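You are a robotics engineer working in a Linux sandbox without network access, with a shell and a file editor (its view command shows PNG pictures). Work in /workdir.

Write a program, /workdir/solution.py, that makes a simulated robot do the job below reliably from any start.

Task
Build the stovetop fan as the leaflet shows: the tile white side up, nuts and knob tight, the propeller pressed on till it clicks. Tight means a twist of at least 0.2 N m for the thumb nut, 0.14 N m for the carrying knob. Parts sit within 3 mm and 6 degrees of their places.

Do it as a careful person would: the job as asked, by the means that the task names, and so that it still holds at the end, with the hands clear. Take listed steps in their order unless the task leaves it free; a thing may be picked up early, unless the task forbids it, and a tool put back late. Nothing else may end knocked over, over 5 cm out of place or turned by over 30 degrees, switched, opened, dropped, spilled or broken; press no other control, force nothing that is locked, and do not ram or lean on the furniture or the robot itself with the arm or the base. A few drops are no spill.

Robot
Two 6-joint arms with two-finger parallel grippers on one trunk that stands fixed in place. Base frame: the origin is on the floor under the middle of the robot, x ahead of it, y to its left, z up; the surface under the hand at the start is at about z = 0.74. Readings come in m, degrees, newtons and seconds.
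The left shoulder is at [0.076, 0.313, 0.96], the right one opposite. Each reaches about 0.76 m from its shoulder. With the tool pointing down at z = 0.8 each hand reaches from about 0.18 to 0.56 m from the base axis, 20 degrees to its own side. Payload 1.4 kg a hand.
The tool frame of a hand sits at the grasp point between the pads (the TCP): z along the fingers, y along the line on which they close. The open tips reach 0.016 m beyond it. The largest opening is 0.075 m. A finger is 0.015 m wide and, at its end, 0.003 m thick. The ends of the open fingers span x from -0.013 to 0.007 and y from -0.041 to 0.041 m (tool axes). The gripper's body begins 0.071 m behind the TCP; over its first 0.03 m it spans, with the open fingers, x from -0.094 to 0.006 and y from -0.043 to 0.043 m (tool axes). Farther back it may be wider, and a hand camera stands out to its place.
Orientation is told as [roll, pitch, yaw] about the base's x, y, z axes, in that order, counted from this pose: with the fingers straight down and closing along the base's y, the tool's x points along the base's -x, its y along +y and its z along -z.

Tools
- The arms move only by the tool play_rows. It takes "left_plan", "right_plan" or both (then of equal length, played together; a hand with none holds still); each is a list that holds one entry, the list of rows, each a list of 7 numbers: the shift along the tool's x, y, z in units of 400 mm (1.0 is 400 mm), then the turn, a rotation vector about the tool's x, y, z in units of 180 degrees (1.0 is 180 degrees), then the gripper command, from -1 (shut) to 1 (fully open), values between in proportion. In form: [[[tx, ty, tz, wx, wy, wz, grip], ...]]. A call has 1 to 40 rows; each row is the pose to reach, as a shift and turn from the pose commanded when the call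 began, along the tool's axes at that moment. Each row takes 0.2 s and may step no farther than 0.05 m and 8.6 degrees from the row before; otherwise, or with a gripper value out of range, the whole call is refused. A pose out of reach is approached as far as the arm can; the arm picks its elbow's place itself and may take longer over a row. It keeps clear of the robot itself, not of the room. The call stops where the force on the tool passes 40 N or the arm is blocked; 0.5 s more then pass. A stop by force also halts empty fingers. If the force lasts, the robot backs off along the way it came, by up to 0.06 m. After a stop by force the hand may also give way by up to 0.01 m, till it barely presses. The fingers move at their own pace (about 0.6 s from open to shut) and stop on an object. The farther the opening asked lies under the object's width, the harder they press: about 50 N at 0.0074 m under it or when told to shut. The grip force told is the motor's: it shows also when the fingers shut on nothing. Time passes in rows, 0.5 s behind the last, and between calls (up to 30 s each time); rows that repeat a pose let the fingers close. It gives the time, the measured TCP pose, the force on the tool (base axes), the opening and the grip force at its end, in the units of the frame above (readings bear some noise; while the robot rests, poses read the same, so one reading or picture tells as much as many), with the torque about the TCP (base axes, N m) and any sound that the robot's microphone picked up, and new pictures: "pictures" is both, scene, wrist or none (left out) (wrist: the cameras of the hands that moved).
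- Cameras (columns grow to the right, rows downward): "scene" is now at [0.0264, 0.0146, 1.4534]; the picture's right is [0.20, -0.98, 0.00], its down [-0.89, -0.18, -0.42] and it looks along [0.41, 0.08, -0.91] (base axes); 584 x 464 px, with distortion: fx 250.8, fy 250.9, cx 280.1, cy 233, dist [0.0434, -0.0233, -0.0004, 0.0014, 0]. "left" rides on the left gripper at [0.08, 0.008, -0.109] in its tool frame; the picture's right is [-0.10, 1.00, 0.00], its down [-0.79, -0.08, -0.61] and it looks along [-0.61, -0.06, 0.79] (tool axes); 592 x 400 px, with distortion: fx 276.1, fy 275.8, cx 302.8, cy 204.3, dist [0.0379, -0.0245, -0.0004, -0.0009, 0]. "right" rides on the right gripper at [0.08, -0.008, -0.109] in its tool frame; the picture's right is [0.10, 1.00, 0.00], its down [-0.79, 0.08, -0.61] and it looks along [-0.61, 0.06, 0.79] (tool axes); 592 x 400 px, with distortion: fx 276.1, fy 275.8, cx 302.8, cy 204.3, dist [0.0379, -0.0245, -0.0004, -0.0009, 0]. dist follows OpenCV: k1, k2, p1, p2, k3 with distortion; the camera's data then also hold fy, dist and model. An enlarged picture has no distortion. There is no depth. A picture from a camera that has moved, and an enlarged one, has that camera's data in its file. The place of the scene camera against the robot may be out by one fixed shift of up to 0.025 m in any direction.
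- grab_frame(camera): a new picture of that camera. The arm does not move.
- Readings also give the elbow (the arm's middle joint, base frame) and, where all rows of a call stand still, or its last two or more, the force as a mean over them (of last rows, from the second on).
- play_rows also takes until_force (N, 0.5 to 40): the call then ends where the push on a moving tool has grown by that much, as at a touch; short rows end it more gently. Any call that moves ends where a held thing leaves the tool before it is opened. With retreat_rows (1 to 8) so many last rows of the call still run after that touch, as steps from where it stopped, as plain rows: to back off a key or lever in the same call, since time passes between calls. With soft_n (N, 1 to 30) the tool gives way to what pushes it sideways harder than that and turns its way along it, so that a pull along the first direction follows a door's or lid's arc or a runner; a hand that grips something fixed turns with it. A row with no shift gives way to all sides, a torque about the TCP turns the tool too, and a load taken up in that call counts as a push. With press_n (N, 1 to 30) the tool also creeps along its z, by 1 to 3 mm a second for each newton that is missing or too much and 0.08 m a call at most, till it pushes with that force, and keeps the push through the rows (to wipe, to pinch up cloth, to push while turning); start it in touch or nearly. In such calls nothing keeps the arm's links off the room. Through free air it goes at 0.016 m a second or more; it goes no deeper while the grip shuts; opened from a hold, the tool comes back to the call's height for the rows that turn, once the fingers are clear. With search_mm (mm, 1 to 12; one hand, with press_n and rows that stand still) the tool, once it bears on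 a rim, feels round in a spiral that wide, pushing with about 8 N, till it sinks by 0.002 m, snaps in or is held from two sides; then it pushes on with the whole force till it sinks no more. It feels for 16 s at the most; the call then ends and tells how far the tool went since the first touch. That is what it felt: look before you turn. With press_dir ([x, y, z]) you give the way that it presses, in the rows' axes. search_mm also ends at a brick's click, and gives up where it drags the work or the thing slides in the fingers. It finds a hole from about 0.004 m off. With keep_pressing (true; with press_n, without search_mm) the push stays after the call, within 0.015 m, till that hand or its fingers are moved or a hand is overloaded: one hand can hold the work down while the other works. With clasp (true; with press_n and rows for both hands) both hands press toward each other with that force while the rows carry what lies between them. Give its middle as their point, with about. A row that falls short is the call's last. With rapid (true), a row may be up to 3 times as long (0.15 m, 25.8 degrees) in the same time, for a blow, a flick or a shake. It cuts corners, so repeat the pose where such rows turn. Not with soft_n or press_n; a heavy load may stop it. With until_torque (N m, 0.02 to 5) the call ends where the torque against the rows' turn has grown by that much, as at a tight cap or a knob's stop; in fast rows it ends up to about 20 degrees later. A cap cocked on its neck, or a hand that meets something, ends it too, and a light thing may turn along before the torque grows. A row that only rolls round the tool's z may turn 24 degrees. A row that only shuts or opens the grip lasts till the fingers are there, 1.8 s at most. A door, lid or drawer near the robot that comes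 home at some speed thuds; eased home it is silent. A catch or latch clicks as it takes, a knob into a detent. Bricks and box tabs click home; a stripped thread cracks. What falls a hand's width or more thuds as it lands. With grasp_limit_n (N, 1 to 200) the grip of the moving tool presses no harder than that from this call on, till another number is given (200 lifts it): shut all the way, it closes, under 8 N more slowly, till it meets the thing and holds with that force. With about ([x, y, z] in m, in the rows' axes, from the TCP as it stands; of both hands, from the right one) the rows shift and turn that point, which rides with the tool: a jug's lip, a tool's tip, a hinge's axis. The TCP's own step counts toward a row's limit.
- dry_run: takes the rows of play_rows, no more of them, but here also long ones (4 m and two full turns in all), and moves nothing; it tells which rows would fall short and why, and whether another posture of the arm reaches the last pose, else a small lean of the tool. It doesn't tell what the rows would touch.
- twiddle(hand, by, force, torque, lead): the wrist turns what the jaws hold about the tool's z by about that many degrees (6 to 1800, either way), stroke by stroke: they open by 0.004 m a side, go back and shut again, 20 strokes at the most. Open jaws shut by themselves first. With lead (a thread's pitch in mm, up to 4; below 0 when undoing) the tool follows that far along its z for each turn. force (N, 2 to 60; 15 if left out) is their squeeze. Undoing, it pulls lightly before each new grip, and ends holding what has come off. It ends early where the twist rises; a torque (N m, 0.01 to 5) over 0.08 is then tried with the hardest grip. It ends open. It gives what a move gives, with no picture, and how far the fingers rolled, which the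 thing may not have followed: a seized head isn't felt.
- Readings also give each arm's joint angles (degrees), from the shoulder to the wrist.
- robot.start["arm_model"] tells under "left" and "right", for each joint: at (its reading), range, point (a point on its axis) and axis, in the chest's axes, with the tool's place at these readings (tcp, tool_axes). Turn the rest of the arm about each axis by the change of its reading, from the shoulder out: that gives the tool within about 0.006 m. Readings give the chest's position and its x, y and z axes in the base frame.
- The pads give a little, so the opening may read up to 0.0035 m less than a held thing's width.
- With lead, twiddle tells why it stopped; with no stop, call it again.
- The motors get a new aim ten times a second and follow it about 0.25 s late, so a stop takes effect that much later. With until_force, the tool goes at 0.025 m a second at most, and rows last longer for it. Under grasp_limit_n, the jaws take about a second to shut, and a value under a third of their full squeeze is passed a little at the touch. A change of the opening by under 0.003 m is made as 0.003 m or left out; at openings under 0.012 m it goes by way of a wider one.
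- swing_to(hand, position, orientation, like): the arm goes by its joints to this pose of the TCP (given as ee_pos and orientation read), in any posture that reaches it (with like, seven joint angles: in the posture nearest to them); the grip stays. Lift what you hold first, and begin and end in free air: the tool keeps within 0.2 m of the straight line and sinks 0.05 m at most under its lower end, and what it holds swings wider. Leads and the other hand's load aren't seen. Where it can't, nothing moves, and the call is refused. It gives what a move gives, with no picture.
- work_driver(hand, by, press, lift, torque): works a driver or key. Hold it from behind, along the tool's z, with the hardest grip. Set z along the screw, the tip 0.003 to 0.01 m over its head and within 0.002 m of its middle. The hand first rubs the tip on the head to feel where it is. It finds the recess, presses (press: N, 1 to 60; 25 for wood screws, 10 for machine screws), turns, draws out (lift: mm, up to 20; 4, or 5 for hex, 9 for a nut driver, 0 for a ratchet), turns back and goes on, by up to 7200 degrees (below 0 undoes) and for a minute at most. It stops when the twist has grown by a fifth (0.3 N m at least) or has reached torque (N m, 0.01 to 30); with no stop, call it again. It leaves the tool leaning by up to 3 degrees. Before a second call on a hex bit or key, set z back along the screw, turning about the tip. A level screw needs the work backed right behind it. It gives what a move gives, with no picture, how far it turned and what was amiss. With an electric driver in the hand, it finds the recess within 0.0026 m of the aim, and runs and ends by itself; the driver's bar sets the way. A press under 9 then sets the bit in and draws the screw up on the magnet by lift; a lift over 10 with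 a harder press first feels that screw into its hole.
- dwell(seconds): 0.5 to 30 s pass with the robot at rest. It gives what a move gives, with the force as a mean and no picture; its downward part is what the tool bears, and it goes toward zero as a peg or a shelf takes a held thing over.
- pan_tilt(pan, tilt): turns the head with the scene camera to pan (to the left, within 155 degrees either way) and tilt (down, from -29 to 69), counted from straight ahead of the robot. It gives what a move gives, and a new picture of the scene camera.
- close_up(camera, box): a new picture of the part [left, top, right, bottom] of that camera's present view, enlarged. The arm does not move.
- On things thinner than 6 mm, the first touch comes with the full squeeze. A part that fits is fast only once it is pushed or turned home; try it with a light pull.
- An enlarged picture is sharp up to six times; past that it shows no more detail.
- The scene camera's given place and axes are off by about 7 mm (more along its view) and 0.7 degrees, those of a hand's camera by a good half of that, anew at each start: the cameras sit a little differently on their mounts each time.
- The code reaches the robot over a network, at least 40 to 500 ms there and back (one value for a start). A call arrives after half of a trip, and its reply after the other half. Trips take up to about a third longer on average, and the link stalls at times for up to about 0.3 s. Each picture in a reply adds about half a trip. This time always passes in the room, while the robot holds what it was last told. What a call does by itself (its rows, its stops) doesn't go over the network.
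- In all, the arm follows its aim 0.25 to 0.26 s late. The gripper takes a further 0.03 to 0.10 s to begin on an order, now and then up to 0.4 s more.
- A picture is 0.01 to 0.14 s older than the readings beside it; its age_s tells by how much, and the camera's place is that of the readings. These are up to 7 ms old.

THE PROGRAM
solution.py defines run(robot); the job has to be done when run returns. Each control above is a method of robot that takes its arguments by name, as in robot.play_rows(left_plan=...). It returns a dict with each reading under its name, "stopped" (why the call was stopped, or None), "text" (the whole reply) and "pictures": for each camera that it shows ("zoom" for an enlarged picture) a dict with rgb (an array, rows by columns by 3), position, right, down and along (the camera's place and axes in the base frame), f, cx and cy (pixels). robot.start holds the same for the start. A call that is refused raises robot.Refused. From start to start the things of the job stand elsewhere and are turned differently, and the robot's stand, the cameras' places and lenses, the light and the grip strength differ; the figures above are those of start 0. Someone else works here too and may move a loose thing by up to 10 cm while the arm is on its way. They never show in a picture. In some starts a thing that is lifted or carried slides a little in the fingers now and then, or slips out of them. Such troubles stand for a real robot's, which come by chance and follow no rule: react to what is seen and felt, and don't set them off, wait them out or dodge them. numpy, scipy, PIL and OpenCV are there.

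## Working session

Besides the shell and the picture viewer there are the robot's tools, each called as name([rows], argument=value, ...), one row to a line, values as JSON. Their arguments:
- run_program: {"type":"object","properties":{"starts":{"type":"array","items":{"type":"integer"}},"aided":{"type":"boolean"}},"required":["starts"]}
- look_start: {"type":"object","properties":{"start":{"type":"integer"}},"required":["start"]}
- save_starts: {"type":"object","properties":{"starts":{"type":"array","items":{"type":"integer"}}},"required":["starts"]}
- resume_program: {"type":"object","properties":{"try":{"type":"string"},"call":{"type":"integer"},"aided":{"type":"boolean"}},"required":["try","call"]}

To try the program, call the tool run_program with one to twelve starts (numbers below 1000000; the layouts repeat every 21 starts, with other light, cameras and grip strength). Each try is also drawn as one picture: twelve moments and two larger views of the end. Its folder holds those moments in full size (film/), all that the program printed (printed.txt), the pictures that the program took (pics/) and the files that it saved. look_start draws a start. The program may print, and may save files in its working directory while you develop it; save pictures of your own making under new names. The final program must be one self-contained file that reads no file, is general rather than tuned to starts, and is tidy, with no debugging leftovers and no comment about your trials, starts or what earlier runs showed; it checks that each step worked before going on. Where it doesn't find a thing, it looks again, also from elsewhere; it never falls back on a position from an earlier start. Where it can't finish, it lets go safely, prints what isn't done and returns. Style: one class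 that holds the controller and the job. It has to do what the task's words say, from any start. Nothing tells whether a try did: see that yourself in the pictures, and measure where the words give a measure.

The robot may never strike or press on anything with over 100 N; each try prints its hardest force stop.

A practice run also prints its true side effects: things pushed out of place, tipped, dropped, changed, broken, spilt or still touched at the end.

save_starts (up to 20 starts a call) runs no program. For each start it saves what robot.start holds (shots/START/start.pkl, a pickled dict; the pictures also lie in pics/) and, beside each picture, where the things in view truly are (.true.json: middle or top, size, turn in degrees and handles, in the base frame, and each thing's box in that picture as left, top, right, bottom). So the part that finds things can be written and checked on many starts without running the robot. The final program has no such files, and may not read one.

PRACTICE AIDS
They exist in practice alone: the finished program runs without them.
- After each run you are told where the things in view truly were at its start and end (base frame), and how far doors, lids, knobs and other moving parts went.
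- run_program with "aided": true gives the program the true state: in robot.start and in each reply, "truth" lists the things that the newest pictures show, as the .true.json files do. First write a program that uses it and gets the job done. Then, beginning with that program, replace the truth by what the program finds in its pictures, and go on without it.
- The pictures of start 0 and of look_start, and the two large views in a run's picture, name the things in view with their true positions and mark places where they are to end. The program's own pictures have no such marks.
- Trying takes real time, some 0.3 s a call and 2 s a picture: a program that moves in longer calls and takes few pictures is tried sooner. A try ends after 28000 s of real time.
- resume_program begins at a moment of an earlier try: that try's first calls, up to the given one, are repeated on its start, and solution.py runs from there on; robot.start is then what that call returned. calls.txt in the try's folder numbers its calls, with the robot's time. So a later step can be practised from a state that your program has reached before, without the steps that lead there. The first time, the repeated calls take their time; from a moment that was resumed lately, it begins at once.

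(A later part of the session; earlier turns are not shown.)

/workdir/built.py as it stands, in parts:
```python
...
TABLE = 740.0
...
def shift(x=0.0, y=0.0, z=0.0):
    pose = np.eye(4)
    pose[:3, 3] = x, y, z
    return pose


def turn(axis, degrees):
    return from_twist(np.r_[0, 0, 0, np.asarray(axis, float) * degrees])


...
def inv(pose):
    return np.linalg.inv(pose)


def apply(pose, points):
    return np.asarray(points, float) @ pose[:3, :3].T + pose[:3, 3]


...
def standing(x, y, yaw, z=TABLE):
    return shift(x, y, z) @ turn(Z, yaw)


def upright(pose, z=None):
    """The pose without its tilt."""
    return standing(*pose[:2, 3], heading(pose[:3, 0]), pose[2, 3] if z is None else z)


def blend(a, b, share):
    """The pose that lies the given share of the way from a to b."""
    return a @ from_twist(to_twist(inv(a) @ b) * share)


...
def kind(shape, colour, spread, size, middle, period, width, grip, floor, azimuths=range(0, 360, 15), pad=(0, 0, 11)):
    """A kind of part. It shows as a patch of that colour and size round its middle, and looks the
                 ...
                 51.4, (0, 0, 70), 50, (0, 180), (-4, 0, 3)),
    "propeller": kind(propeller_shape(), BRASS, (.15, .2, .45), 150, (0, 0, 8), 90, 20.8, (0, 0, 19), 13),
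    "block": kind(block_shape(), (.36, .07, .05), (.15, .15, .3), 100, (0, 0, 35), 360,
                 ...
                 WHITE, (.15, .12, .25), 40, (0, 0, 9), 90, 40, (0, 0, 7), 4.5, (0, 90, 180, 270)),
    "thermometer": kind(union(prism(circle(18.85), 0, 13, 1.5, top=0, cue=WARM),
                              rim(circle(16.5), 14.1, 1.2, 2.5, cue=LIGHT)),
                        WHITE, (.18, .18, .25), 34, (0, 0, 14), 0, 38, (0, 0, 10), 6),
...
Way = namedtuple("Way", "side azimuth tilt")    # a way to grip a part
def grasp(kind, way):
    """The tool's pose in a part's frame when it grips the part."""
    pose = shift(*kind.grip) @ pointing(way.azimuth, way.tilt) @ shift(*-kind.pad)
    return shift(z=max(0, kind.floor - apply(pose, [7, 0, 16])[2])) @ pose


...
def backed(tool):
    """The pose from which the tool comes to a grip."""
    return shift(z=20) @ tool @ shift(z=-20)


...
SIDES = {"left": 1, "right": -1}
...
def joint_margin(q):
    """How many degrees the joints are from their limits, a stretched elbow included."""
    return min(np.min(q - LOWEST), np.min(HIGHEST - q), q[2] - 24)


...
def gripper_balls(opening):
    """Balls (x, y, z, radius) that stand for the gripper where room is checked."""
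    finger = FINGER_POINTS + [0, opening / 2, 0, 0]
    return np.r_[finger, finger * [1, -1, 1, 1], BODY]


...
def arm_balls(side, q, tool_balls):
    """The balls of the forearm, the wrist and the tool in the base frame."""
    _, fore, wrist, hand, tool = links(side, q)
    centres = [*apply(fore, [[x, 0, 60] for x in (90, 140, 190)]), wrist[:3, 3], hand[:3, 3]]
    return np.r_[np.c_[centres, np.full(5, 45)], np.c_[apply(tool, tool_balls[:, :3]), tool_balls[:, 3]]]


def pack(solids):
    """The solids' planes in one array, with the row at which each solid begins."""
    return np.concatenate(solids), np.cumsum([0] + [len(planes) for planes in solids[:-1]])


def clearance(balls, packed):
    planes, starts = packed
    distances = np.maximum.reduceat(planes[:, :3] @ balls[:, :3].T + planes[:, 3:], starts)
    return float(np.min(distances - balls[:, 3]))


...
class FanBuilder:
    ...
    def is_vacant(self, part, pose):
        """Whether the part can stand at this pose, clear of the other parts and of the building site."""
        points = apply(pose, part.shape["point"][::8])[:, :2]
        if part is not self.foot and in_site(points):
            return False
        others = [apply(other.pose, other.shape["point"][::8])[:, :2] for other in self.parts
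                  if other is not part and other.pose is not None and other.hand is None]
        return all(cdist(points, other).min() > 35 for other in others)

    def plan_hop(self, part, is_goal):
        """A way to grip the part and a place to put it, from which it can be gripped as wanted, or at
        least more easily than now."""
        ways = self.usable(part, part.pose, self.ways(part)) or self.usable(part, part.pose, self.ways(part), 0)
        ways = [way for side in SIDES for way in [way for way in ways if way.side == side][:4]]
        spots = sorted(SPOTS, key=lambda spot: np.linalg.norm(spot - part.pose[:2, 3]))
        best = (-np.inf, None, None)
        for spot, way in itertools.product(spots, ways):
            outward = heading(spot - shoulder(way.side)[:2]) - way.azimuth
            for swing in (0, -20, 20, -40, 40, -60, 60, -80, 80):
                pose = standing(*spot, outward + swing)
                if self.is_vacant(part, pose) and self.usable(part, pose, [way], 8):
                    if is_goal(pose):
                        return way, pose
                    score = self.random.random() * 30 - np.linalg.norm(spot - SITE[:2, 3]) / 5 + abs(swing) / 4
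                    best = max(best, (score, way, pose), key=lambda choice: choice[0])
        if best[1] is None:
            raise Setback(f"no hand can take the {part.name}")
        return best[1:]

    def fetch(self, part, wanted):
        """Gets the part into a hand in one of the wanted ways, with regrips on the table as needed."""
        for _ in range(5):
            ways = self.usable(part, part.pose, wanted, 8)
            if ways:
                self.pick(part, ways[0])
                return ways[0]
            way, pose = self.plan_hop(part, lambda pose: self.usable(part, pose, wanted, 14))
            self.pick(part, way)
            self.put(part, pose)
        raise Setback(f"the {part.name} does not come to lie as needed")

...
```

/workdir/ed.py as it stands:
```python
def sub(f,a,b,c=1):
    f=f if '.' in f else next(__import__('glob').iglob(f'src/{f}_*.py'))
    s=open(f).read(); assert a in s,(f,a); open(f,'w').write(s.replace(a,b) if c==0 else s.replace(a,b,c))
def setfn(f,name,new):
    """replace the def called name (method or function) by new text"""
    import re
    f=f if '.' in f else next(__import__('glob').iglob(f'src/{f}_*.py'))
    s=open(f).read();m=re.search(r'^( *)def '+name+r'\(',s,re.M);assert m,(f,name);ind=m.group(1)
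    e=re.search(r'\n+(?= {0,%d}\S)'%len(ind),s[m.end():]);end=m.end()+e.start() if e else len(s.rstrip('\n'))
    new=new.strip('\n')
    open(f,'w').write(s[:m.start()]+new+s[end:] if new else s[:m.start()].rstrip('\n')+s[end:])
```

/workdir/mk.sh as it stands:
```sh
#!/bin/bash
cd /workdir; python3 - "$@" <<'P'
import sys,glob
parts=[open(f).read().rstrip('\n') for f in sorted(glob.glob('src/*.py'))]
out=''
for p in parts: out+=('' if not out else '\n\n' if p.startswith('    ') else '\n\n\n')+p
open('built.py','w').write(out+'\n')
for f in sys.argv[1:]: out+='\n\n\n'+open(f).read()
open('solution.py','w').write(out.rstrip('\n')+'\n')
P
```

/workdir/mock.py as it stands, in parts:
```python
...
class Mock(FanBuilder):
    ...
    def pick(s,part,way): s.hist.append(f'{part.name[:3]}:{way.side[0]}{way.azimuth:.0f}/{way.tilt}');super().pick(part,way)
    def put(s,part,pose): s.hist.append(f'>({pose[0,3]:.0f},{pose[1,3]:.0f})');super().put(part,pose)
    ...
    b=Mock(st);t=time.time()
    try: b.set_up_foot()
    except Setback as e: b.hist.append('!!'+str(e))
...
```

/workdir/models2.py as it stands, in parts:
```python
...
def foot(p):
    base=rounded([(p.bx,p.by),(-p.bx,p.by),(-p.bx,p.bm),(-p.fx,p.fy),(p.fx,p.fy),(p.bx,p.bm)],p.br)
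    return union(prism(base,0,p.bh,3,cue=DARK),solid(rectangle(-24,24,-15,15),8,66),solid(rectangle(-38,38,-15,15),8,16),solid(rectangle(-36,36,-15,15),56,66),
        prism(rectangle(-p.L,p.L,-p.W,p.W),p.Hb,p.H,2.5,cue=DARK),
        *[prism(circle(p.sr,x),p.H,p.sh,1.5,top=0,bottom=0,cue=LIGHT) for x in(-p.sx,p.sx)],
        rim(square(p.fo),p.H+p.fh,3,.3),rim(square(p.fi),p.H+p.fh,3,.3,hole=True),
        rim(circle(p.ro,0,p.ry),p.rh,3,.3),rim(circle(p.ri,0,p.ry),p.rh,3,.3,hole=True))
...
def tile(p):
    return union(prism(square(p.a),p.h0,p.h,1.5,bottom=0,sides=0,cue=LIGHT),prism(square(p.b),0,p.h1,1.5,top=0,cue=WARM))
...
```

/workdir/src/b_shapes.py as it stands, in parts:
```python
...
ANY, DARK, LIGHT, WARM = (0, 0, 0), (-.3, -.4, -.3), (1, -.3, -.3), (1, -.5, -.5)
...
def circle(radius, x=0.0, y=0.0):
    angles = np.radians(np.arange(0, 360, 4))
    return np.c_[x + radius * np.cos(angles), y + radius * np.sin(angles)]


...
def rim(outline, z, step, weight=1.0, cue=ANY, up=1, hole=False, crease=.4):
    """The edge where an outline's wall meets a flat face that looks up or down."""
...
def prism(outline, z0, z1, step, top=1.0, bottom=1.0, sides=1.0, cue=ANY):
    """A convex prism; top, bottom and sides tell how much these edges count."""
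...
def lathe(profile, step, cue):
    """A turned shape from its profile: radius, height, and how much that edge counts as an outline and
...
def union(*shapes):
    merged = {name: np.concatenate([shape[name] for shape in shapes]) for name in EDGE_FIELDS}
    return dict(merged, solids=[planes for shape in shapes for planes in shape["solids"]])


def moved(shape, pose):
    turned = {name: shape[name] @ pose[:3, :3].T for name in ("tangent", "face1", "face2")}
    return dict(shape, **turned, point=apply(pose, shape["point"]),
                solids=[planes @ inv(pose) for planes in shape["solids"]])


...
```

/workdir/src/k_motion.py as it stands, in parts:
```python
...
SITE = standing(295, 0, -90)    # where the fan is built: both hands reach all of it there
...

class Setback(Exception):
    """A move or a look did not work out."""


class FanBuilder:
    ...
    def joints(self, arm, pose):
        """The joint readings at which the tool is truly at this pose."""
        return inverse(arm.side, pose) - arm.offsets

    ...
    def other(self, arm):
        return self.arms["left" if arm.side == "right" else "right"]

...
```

View /workdir/tmp/m.png

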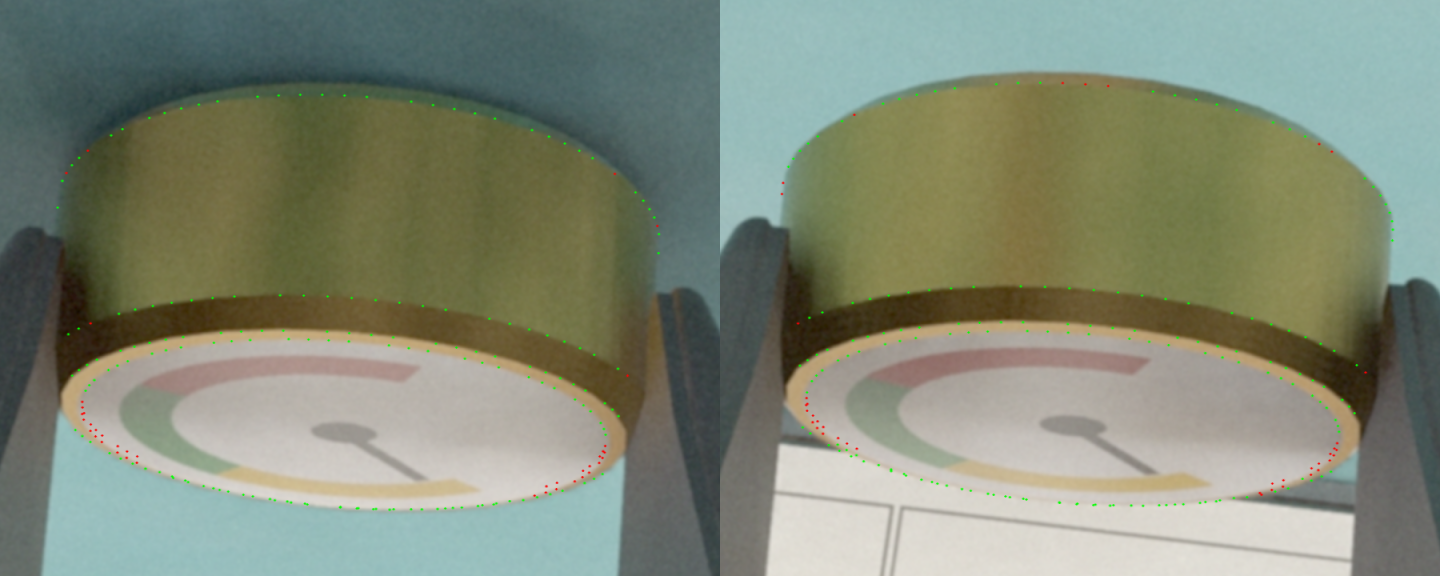

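```bash
cd /workdir && cp -r src src_v1 && python3 - <<'E'
from ed import *
sub('c','''kind(union(prism(circle(18.85), 0, 13, 1.5, top=0, cue=WARM),
                              rim(circle(16.5), 14.1, 1.2, 2.5, cue=LIGHT)),''','''kind(union(lathe([(18.5, 0, .7, 0), (19, 1, 1, .5), (19, 12.7, 1, .7), (17.6, 14.25, 1, .7)], 1.5, WARM),
                              rim(circle(16.3), 14.5, 1.2, 1.5, cue=LIGHT, crease=.7)),''')
sub('c',"(0, 0, 8), 90, 20.8, (0, 0, 19), 13)","(0, 0, 8), 90, 20.8, (0, 0, 21), 13)")
s=open('src/k_motion.py').read()
i=s.index('SITE = ');j=s.index('class Setback')
s=s[:i]+'''SITES = {"right": standing(300, 0, -15), "left": standing(300, 0, 195)}    # the fan is built facing one arm
SPOTS = np.array([(x, y) for x in range(260, 541, 40) for y in range(-480, 481, 40)
                  if 270 < np.hypot(x - 60, abs(y) - 300) < 545], float)    # where parts may be put down
DOUBTS = np.r_[np.tile([1.5, 1.5, 1.5, 2.5, 2.5, 4], 2), 15, 15, 15, .5, .5, .5]
TILTS = (0, 10, 20, 30, 35, 40, 45, 50, 55)


'''+s[j:]
open('src/k_motion.py','w').write(s)
setfn('m','usable','''
    def efforts(self, part, pose, ways, spare, opening):
        """For those ways to grip the part that have room at this pose, how awkward they are."""
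        on_fan = [self.foot] if pose[2, 3] > TABLE + 4 else []
        obstacles, balls, rated = self.obstacles([part, *on_fan], 7), gripper_balls(opening), {}
        near = pack([planes for shape, place in [(part.shape, pose), *[(fan.shape, fan.pose) for fan in on_fan]]
                     for planes in moved(shape, place)["solids"]])
        for way in ways:
            arm, hold = self.arms[way.side], pose @ grasp(part.kind, way)
            q = self.joints(arm, hold)
            margin = joint_margin(q)
            if margin > spare and joint_margin(self.joints(arm, backed(hold))) > 1:
                placed = arm_balls(arm.side, q + arm.offsets, balls)
                if clearance(placed, obstacles) > 1.5 and clearance(placed, near) > 1.5:
                    rated[way] = abs(way.tilt) + 2 * max(0, 20 - margin) + abs(q[5]) / 8 + abs(q[4] - 90) / 8
        return rated

    def usable(self, part, pose, ways, spare=4, choice=25, opening=None):
        """Those ways to grip the part that have room at this pose, the easiest first."""
        rated = self.efforts(part, pose, ways, spare, opening or part.kind.opening)
        return [way for way in sorted(rated, key=rated.get) if rated[way] < min(rated.values()) + choice]
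''')
setfn('m','ways','''
    def ways(self, part, tilts=TILTS, sides=SIDES):
        return [Way(side, azimuth, tilt) for side in sides for azimuth in part.kind.azimuths for tilt in tilts]

    def in_site(self, part, pose):
        """Whether the part would be in the way of the fan, or of the hand in front of it."""
        x, y, _ = apply(inv(SITES[self.front.side]) @ pose, part.shape["point"][::8]).T
        return bool(np.any((np.abs(x) < 100) & (y > -230) & (y < 95)))
''')
sub('m',"if part is not self.foot and in_site(points):","if part is not self.foot and self.in_site(part, pose):")
sub('m',"ways = self.usable(part, part.pose, self.ways(part)) or self.usable(part, part.pose, self.ways(part), 0)",
"ways = self.usable(part, resting(part.pose), self.ways(part)) or self.usable(part, resting(part.pose), self.ways(part), 0)")
sub('m',"np.linalg.norm(spot - SITE[:2, 3]) / 5","np.linalg.norm(spot - [400, 0]) / 5")
sub('m',"ways = self.usable(part, part.pose, wanted, 8)","ways = self.usable(part, resting(part.pose), wanted, 8)")
sub('a','''def blend(''','''def resting(pose):
    """The pose of a part that stands on the table, if it is about that low, or else level."""
    return upright(pose, TABLE if pose[2, 3] < TABLE + 12 else None)


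def blend(''')
setfn('m','set_up_foot','''
    def choose_roles(self):
        """The fan will face that arm for which the foot needs no regrip, and which has its parts nearer."""
        def bother(side):
            wanted = self.usable(self.foot, SITES[side], self.ways(self.foot), 8, 100)
            across = [part.pose[1, 3] * SIDES[side] < 0 for part in self.parts
                      if part.name in ("thermometer", "motor", "propeller") and part.pose is not None]
            return sum(across) + 4 * (not self.usable(self.foot, self.foot.pose, wanted, 8))

        self.front = self.arms[min(SIDES, key=bother)]
        self.rear = self.other(self.front)

    def set_up_foot(self):
        """Clears the building site and stands the foot on it."""
        site = SITES[self.front.side]
        for part in self.parts[1:]:
            if part.pose is not None and self.in_site(part, part.pose):
                way, pose = self.plan_hop(part, lambda pose: True)
                self.pick(part, way)
                self.put(part, pose)
        self.fetch(self.foot, self.usable(self.foot, site, self.ways(self.foot), 8, 100))
        self.put(self.foot, site)
''')
E
cat > mock2.py <<'E'
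exec(open('mock.py').read().split("if __name__")[0])
SEATS=dict(thermometer=shift(0,-57.9,7.3),tile=shift(z=73.5),spacer=shift(60,0,73.5),spacer2=shift(-60,0,73.5),block=shift(z=84),nut=shift(60,0,90.5),nut2=shift(-60,0,90.5),knob=shift(z=175.5),motor=shift(0,-26.7,123.4),propeller=shift(0,-58,138.4)@turn(X,90))
b=Mock(1);b.front=b.arms['right'];b.rear=b.arms['left'];P={p.name:p for p in b.parts};b.parts=[b.foot]
for yaw,x in ((-15,300),(-25,300),(-5,300)):
  b.foot.pose=standing(x,0,yaw);b.foot.shape=b.foot.kind.shape;print('== yaw',yaw)
  for n,seat in SEATS.items():
    p=P[n.rstrip('2')];out=[]
    for side in SIDES:
      for tilt in ((-30,-20,-10,0,20,45) if n=='propeller' else (0,15,30,35,40,45) ):
        if n[:4] in('spac','tile','bloc') and tilt>15: continue
        az=range(0,360,5) if not p.kind.period or n=='propeller' else p.kind.azimuths
        r=b.efforts(p,b.foot.pose@seat,[Way(side,a,tilt) for a in az],3,p.kind.width+8)
        if r:
            A=sorted(w.azimuth for w in r);runs=[]
            for a in A:
                if runs and a-runs[-1][1]==5: runs[-1][1]=a
                else: runs.append([a,a])
            w=min(r,key=r.get);out.append(f'{side[0]}{tilt}:'+','.join(f'{a}-{c}' if a!=c else str(a) for a,c in runs)+f'({w.azimuth}:{r[w]-abs(tilt):.0f})')
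    print(n,*out);b.foot.shape=union(b.foot.shape,moved(p.shape,seat))
E
./mk.sh; python3 mock2.py
```

```text
== yaw -15
thermometer l0:240-300(300:2) l15:260-280(280:6) r30:75-110(75:3) r35:75-120(75:3) r40:75-140(80:4) r45:75-145(95:8)
tile l0:0,270(0:4) l15:0,270(0:6) r0:0,90,180(90:3) r15:0,90(90:4)
spacer l0:0-80,215-355(330:3) l15:0-75,225-355(330:0) r0:0-170,305-355(60:0) r15:0-165,315-355(60:0)
spacer2 l0:0-70,260-355(320:0) l15:0-65,210-355(320:0) r0:0-130,320-355(75:0) r15:0-180,330-355(75:0)
block l0:0,270(270:15) l15:0,270(0:6) r0:0,90,180(0:15) r15:0,90(90:4)
nut l0:0-40,320-355(30:7) l40:235(235:50) l45:240(240:44) r0:0-40,320-355(40:2) r35:135-155(135:15) r40:125-150(125:14) r45:120-145(120:14)
nut2 l0:205-220(220:11) l30:0-15,345-355(345:5) r0:140-190(140:7) r30:0-15,345-355(15:11)
knob l0:50-75,210-235(70:29) l15:0-50,240-355(325:0) l30:0-45,245-355(325:0) l35:0-45,245-355(325:0) l40:0-40,245-355(325:0) l45:0-40,245-355(325:0) r0:155-180,315-340(320:29) r15:0-150,340-355(65:0) r30:0-145,345-355(65:0) r35:0-145,345-355(65:0) r40:0-145,350-355(65:0) r45:0-145,350-355(65:0)
motor r35:90(90:6) r40:90(90:6) r45:90(90:6)
propeller r-30:20-110(70:10) r-20:25-90(55:15) r-10:55-65(55:38)
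== yaw -25
thermometer l0:265-300(300:3) l15:260-280(280:7) r30:90-110(90:3) r35:90-120(90:3) r40:90-140(95:5) r45:90-145(110:9)
tile l0:0,270(0:3) l15:0,270(0:4) r0:0,90,180(90:2) r15:0,90,180(90:2)
spacer l0:0-90,225-355(295:5) l15:0-85,230-355(335:0) r0:0-180,315-355(70:0) r15:0-175,325-355(70:0)
spacer2 l0:0-85,260-355(330:0) l15:0-75,225-355(330:0) r0:0-150,200,330-355(85:0) r15:0-190,340-355(85:0)
block l0:0,270(270:15) l15:0,270(0:4) r0:0,90,180(0:15) r15:0,90,180(90:2)
nut l0:0-40,320-355(40:9) r0:0-40,320-355(40:3) r30:165(165:45) r35:135-160(135:13) r40:125-160(125:12) r45:120-155(120:12)
nut2 l0:215-220(220:32) l30:0-15,345-355(345:3) l40:305(305:6) l45:300-305(305:6) r0:140-200(140:6) r30:0-15,350-355(15:13)
knob l0:60-85,220-245(80:29) l15:0-60,250-355(335:0) l30:0-55,255-355(335:0) l35:0-55,255-355(335:0) l40:0-50,255-355(335:0) l45:0-50,255-355(335:0) r0:165-190,325-350(330:29) r15:0-160,350-355(75:0) r30:0-155,355(75:0) r35:0-155,355(75:0) r40:0-155(75:0) r45:0-155(75:0)
motor r35:90(90:3) r40:90(90:4) r45:90(90:4)
propeller
== yaw -5
thermometer l0:240-300(300:1) l15:260-280(280:4) r0:295-300(300:36) r30:70-110(70:4) r35:60-120(60:2) r40:60-140(60:2) r45:60-135(80:7)
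tile l0:0,270(270:5) l15:0,270(270:7) r0:0,90(90:4) r15:0,90(90:5)
spacer l0:0-70,205-355(320:0) l15:0-65,215-355(320:0) r0:0-160,295-355(50:0) r15:0-155,305-355(50:0)
spacer2 l0:0-60,250-355(305:0) l15:0-50,200-355(305:0) r0:0-120,310-355(65:0) r15:0-170,320-355(65:0)
block l0:0,270(0:16) l15:0,270(270:7) r0:0,90(0:15) r15:0,90(90:5)
nut l0:0-40,320-355(10:6) l35:225(225:45) l40:230-235(235:27) l45:230-240(240:19) r0:0-40,320-355(40:4) r35:135-145(135:23) r40:125-140(125:16) r45:120-140(120:16)
nut2 l0:195-220(220:10) l30:0-15,345-355(345:8) r0:140-180(140:9) r30:0-15,345-355(15:10)
knob l0:40-65,200-225(60:29) l15:0-40,230-355(315:0) l30:0-35,235-355(315:0) l35:0-35,235-355(315:0) l40:0-30,235-355(315:0) l45:0-30,235-355(315:0) r0:145-170,305-330(310:29) r15:0-140,330-355(55:0) r30:0-135,335-355(55:0) r35:0-135,335-355(55:0) r40:0-135,340-355(55:0) r45:0-135,340-355(55:0)
motor r35:90(90:8) r40:90(90:8) r45:90(90:9)
propeller r-30:30-120(90:12) r-20:30-110(80:13) r-10:40-105(75:28) r45:215(215:51)
```

```bash
cd /workdir && ls && wc -l src/*.py
```

```text
__pycache__
ba.py
ba2.py
ba3.py
ba_f.py
built.py
cal1.py
cal2.py
dev_a.py
dev_b.py
dev_c.py
dev_data.py
dev_servo.py
devlib.py
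ed.py
feas.py
fl.py
kin.py
lg
mk.sh
mock.py
mock2.py
models2.py
models_cal.py
mont.py
pics
plot.py
runs
shots
solution.py
src
src_v1
start0
t.py
tmp
views.py
   86 src/a_geometry.py
  142 src/b_shapes.py
   94 src/c_parts.py
  221 src/d_vision.py
   70 src/e_arms.py
   85 src/f_gripper.py
  186 src/k_motion.py
  150 src/l_looking.py
  163 src/m_handling.py
  124 src/n_fitting.py
 1321 total
```

```bash
cd /workdir && cat src/a_geometry.py src/b_shapes.py src/c_parts.py
```

```text
"""Builds the stovetop fan. Lengths are in mm, angles in degrees, poses are 4 x 4 matrices."""
import itertools
from collections import namedtuple
from types import SimpleNamespace

import cv2
import numpy as np
from scipy.optimize import least_squares
from scipy.spatial import ConvexHull
from scipy.spatial.distance import cdist
from scipy.spatial.transform import Rotation

TABLE = 740.0
X, Y, Z = np.eye(3)


# ---------------------------------------------------------------- poses

def shift(x=0.0, y=0.0, z=0.0):
    pose = np.eye(4)
    pose[:3, 3] = x, y, z
    return pose


def turn(axis, degrees):
    return from_twist(np.r_[0, 0, 0, np.asarray(axis, float) * degrees])


def from_twist(twist):
    """The pose that a shift and a rotation vector stand for."""
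    pose = shift(*twist[:3])
    pose[:3, :3] = cv2.Rodrigues(np.radians(twist[3:]))[0]
    return pose


def to_twist(pose):
    return np.r_[pose[:3, 3], Rotation.from_matrix(pose[:3, :3]).as_rotvec(degrees=True)]


def inv(pose):
    return np.linalg.inv(pose)


def apply(pose, points):
    return np.asarray(points, float) @ pose[:3, :3].T + pose[:3, 3]


def unit(vectors):
    vectors = np.asarray(vectors, float)
    return vectors / (np.linalg.norm(vectors, axis=-1, keepdims=True) + 1e-12)


def wrap(degrees, period=360.0):
    return (degrees + period / 2) % period - period / 2


def heading(vector):
    return float(np.degrees(np.arctan2(vector[1], vector[0])))


def angle_between(a, b):
    return float(np.degrees(np.arccos(np.clip(unit(a) @ unit(b), -1, 1))))


def align(a, b):
    """The smallest rotation that takes direction a to direction b."""
    return turn(unit(np.cross(a, b)), angle_between(a, b))


def standing(x, y, yaw, z=TABLE):
    return shift(x, y, z) @ turn(Z, yaw)


def upright(pose, z=None):
    """The pose without its tilt."""
    return standing(*pose[:2, 3], heading(pose[:3, 0]), pose[2, 3] if z is None else z)


def resting(pose):
    """The pose of a part that stands on the table, if it is about that low, or else level."""
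    return upright(pose, TABLE if pose[2, 3] < TABLE + 12 else None)


def blend(a, b, share):
    """The pose that lies the given share of the way from a to b."""
    return a @ from_twist(to_twist(inv(a) @ b) * share)
# ---------------------------------------------------------------- shapes
# A shape holds convex solids (as planes, for what hides what) and points on its edges. Each edge
# point has a tangent, the normals of its two faces, a weight, the share of that weight which is
# left when both faces show, and a colour cue: the weights on log R, G and B whose sum is greater
# inside the outline than outside.

ANY, DARK, LIGHT, WARM = (0, 0, 0), (-.3, -.4, -.3), (1, -.3, -.3), (1, -.5, -.5)
EDGE_FIELDS = ("point", "tangent", "face1", "face2", "crease", "weight", "cue")


def circle(radius, x=0.0, y=0.0):
    angles = np.radians(np.arange(0, 360, 4))
    return np.c_[x + radius * np.cos(angles), y + radius * np.sin(angles)]


def rectangle(x0, x1, y0, y1):
    return np.array([[x0, y0], [x1, y0], [x1, y1], [x0, y1]], float)


def rounded(corners, radius):
    """A convex counter-clockwise outline with its corners rounded off."""
    corners, points = np.asarray(corners, float), []
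    for before, corner, after in zip(np.roll(corners, 1, 0), corners, np.roll(corners, -1, 0)):
        a, b = unit(corner - before), unit(after - corner)
        bend = np.radians(wrap(heading(b) - heading(a)))
        centre = corner - a * radius * np.tan(bend / 2) + radius * np.array([-a[1], a[0]])
        angles = np.radians(heading(a) - 90) + np.linspace(0, bend, 7)
        points += list(centre + radius * np.c_[np.cos(angles), np.sin(angles)])
    return np.array(points)


def edge_points(point, tangent, face1, face2, weight, cue, crease=.4):
    count = len(point)
    values = (point, tangent, face1, face2, crease, weight, cue)
    widths = (3, 3, 3, 3, 0, 0, 3)
    shape = {name: np.broadcast_to(np.asarray(value, float), (count, 3) if width else (count,))
             for name, value, width in zip(EDGE_FIELDS, values, widths)}
    return dict(shape, solids=[])


NOTHING = edge_points(np.zeros((0, 3)), X, X, X, 0, ANY)


def outline_sides(outline):
    sides = np.roll(outline, -1, 0) - outline
    along = np.c_[unit(sides), np.zeros(len(sides))]
    return np.linalg.norm(sides, axis=1), along, np.cross(along, Z)


def rim(outline, z, step, weight=1.0, cue=ANY, up=1, hole=False, crease=.4):
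    """The edge where an outline's wall meets a flat face that looks up or down."""
    lengths, along, outward = outline_sides(outline)
    ends = np.cumsum(lengths)
    count = max(6, int(ends[-1] / step + .37))
    way = (np.arange(count) + .5) * ends[-1] / count
    k = np.searchsorted(ends, way)
    point = np.c_[outline[k], np.full(count, z)] + along[k] * (way - ends[k] + lengths[k])[:, None]
    return edge_points(point, along[k], up * Z, outward[k] * (-1 if hole else 1), weight, cue, crease)


def solid(outline, z0, z1):
    """A convex prism that hides things but has no edges to look for."""
    coarse = outline[::max(1, len(outline) // 14)]
    outward = outline_sides(coarse)[2]
    planes = np.c_[outward, -np.sum(outward[:, :2] * coarse, 1)]
    return dict(NOTHING, solids=[np.r_[planes, [[0, 0, 1, -z1], [0, 0, -1, z0]]]])


def prism(outline, z0, z1, step, top=1.0, bottom=1.0, sides=1.0, cue=ANY):
    """A convex prism; top, bottom and sides tell how much these edges count."""
    parts = [solid(outline, z0, z1)]
    if top:
        parts.append(rim(outline, z1, step, top, cue))
    if bottom:
        parts.append(rim(outline, z0, step, bottom, cue, up=-1))
    if sides:
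        outward = outline_sides(outline)[2]
        count = max(1, int((z1 - z0) / step + .37))
        heights = z0 + (np.arange(count) + .5) * (z1 - z0) / count
        k = np.repeat(np.arange(len(outline)), count)
        face1, face2 = outward[k - 1], outward[k]
        parts.append(edge_points(np.c_[outline[k], np.tile(heights, len(outline))], Z, face1, face2,
                                 sides, cue, crease=.4 * (np.sum(face1 * face2, 1) < .85)))
    return union(*parts)


def lathe(profile, step, cue):
    """A turned shape from its profile: radius, height, and how much that edge counts as an outline and
    as a crease. The profile runs from the underside outward and up."""
    profile, ring = np.array(profile, float), circle(1)
    out = np.c_[ring, np.zeros(len(ring))]
    slopes = unit(np.diff(np.r_[[[0, profile[0, 1]]], profile[:, :2], [[0, profile[-1, 1]]]], axis=0))
    faces = [out * up - Z * outward for outward, up in slopes]
    parts = []
    for (radius, z, weight, crease), below, above in zip(profile, faces, faces[1:]):
        k = np.linspace(0, len(ring), min(len(ring), int(6.3 * radius / step)), endpoint=False).astype(int)
        if weight:
            parts.append(edge_points(out[k] * radius + Z * z, np.cross(Z, out[k]), below[k], above[k], weight, cue, crease))
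    for a, b in zip(profile, profile[1:]):
        if abs(a[0] - b[0]) < .01:
            parts.append(prism(circle(a[0]), a[1], b[1], step, 0, 0, min(a[2], b[2]), cue))
        elif b[1] - a[1] > .3:
            parts.append(hull(np.r_[out[::6] * a[0] + Z * a[1], out[::6] * b[0] + Z * b[1]]))
    return union(*parts)


def hull(corners):
    """The convex solid round some corners."""
    return dict(NOTHING, solids=[np.unique(ConvexHull(corners).equations.round(6), axis=0)])


def rounded_box(halves, radius, step, cue):
    parts = []
    for k in range(3):
        a, b, c = np.roll(halves, -k)
        edges = prism(rounded(rectangle(-a, a, -b, b), radius), radius - c, c - radius, step, 0, 0, cue=cue)
        parts.append(moved(edges, turn(unit([1, 1, 1]), 120 * k)))
    return union(*parts)


def union(*shapes):
    merged = {name: np.concatenate([shape[name] for shape in shapes]) for name in EDGE_FIELDS}
    return dict(merged, solids=[planes for shape in shapes for planes in shape["solids"]])


def moved(shape, pose):
    turned = {name: shape[name] @ pose[:3, :3].T for name in ("tangent", "face1", "face2")}
    return dict(shape, **turned, point=apply(pose, shape["point"]),
                solids=[planes @ inv(pose) for planes in shape["solids"]])


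def hidden(points, eye, solids, margin):
    """Which points lie behind one of the solids, each grown by the margin."""
    result = np.zeros(len(points), bool)
    for planes in solids:
        start = points @ planes[:, :3].T + planes[:, 3] - margin
        rate = (eye - points) @ planes[:, :3].T
        crossing = -start / np.where(np.abs(rate) < 1e-9, 1e-9, rate)
        enter = np.where(rate < 0, crossing, 0).max(1)
        leave = np.where(rate >= 0, crossing, 1).min(1)
        result |= np.maximum(enter, 0) < np.minimum(leave, 1)
    return result
# ---------------------------------------------------------------- the parts
# Each part's origin is on its underside; the front of the fan is -y.

def square(half):
    return rectangle(-half, half, -half, half)


def foot_shape():
    base = rounded([(64.9, 49.9), (-64.9, 49.9), (-64.9, -30), (-40, -86.8), (40, -86.8), (64.9, -30)], 14)
    return union(prism(base, 0, 7, 3, cue=DARK), solid(rectangle(-24, 24, -15, 15), 8, 66),
                 solid(rectangle(-38, 38, -15, 15), 8, 16), solid(rectangle(-36, 36, -15, 15), 56, 66),
                 prism(rectangle(-74.7, 74.7, -25.7, 25.7), 66.5, 73.2, 2.5, cue=DARK),
                 *[prism(circle(3, x), 73.2, 102, 1.5, top=0, bottom=0, cue=LIGHT) for x in (-60, 60)],
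                 rim(square(23.6), 75.2, 3, .3), rim(square(23.6), 73.2, 3, .3, up=-1), rim(square(20.6), 75.2, 3, .3, hole=True),
                 rim(circle(23.1, 0, -57.9), 11.1, 3, .3), rim(circle(20, 0, -57.9), 11.1, 3, .3, hole=True))


def block_shape():
    fins = [rim(rectangle(x - 1.2, x + 1.2, -25.9, 25.9), 87.7, 3, .5) for x in np.linspace(-22.7, 22.7, 7)]
    lips = [prism(rectangle(x - 3.7, x + 3.7, -32.7, -29.5), 39.4, 69, 2, bottom=0, cue=DARK) for x in (-19.7, 19.7)]
    return union(prism(rectangle(-75, 75, -26, 26), 0, 6.2, 2.5, bottom=.3, sides=.3),
                 *[rim(circle(3.4, x), 6.2, 1.2, hole=True) for x in (-60, 60)],
                 prism(rectangle(-23.9, 23.9, -25.9, 25.9), 6.2, 87.4, 3, top=0, bottom=0, sides=.4), *fins,
                 prism(rectangle(-23.8, 23.8, -9, 9), 87.7, 91.4, 2, bottom=0, sides=0),
                 prism(circle(2.9), 91.4, 100, 1.5, top=0, bottom=0, sides=.4), *lips,
                 prism(rectangle(-23.4, 23.4, -32.7, -25.9), 36, 39.4, 2, cue=DARK))


def motor_shape():
    shaft = union(prism(circle(1.8), 29, 42.5, 1, top=.3, bottom=0, sides=.3), rim(circle(5), 29, 1, .5))
    return union(prism(rectangle(-18.8, 18.8, -2, 0), 1, 29, 1.2, top=.6, bottom=0, sides=.15),
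                 moved(rounded_box([14.8, 12.1, 15], 2.5, 1.2, WARM), shift(0, -14.5, 15)),
                 moved(shaft, shift(z=15) @ turn(X, 90)))


def propeller_shape():
    side = np.c_[[10, 25, 40, 52, 64, 74, 78, 79.2], [5.5, 10.8, 16.5, 19.2, 17.9, 15.5, 10.1, 5]]
    blade = prism(np.r_[side * [1, -1], side[::-1]], -.5, .5, 3, sides=0, cue=WARM)
    blade = moved(dict(blade, crease=0 * blade["crease"]), shift(z=7.4) @ turn(X, 17.6))
    return union(*[moved(blade, turn(Z, angle)) for angle in (0, 90, 180, 270)],
                 prism(circle(10.4), 0, 25.5, 1, top=0, bottom=.3, cue=DARK),
                 rim(circle(10.4), 25.5, 1, cue=DARK, crease=0), rim(circle(6.5), 29.3, 1, .5, cue=DARK, crease=0))


def kind(shape, colour, spread, size, middle, period, width, grip, floor, azimuths=range(0, 360, 15), pad=(0, 0, 11)):
    """A kind of part. It shows as a patch of that colour and size round its middle, and looks the
    same after a turn by its period (0: any turn). It is that wide where it is gripped, with the
    tool's point pad at its point grip, the finger tips above its floor, from one of the azimuths."""
    return SimpleNamespace(shape=shape, colour=colour, spread=spread, size=size, middle=np.array(middle, float),
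                           period=period, width=width, grip=grip, floor=floor, azimuths=azimuths, pad=np.array(pad),
                           opening=min(75, width + 30))


WHITE, BRASS = (.29, -.03, .5), (.52, .6, -.05)
KINDS = {
    "foot": kind(foot_shape(), (.33, -.04, -.85), (.15, .12, .3), 110, (0, -8, 40), 360,
                 51.4, (0, 0, 70), 50, (0, 180), (-4, 0, 3)),
    "propeller": kind(propeller_shape(), BRASS, (.15, .2, .45), 150, (0, 0, 8), 90, 20.8, (0, 0, 21), 13),
    "block": kind(block_shape(), (.36, .07, .05), (.15, .15, .3), 100, (0, 0, 35), 360,
                  49.8, (0, 0, 79), 70, (0, 90, 180, 270), (-2, 0, 7)),
    "motor": kind(motor_shape(), (1.07, .08, -.5), (.25, .15, .4), 34, (0, -14, 20), 360,
                  30, (0, -17, 15), 4, (90,), (0, 0, 10)),
    "tile": kind(union(prism(square(20.1), 9.5, 10.2, 1.5, bottom=0, sides=0, cue=LIGHT),
                       prism(square(19.8), 0.3, 6.6, 1.5, top=0, cue=WARM), solid(square(19), 6, 9.5)),
                 WHITE, (.15, .12, .25), 40, (0, 0, 9), 90, 40, (0, 0, 7), 4.5, (0, 90, 180, 270)),
    "thermometer": kind(union(lathe([(18.5, 0, .7, 0), (19, 1, 1, .5), (19, 12.7, 1, .7), (17.6, 14.25, 1, .7)], 1.5, WARM),
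                              rim(circle(16.3), 14.5, 1.2, 1.5, cue=LIGHT, crease=.7)),
                        WHITE, (.18, .18, .25), 34, (0, 0, 14), 0, 38, (0, 0, 10), 6),
    "knob": kind(union(prism(circle(9), 0, 13.5, 1, top=0, cue=WARM), prism(circle(14.9), 13.5, 25.1, 1, cue=WARM)),
                 (.5, .25, .15), (.13, .13, .3), 32, (0, 0, 21), 0, 30, (0, 0, 18), 12),
    "spacer": kind(union(prism(circle(10.95), .3, 9.5, .9, cue=WARM), rim(circle(3.45), 9.5, .9, hole=True)),
                   (.78, .43, -.2), (.13, .15, .3), 22, (0, 0, 7), 0, 22, (0, 0, 7), 2),
    "nut": kind(union(prism(circle(13.35), 4, 12.9, 1, cue=WARM), rim(circle(3.1), 14, .7, hole=True)),
                BRASS, (.2, .27, .45), 27, (0, 0, 11), 0, 26.7, (0, 0, 8), 3),
}


Way = namedtuple("Way", "side azimuth tilt")    # a way to grip a part


def grasp(kind, way):
    """The tool's pose in a part's frame when it grips the part."""
    pose = shift(*kind.grip) @ pointing(way.azimuth, way.tilt) @ shift(*-kind.pad)
    return shift(z=max(0, kind.floor - apply(pose, [7, 0, 16])[2])) @ pose


def centred(in_hand, hold):
    """A part's pose in the hand once the pads have drawn it to their middle and square to them."""
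    return from_twist(to_twist(in_hand @ hold) * [1, 0, 1, 0, 1, 0]) @ inv(hold)


def backed(tool):
    """The pose from which the tool comes to a grip."""
    return shift(z=20) @ tool @ shift(z=-20)
```

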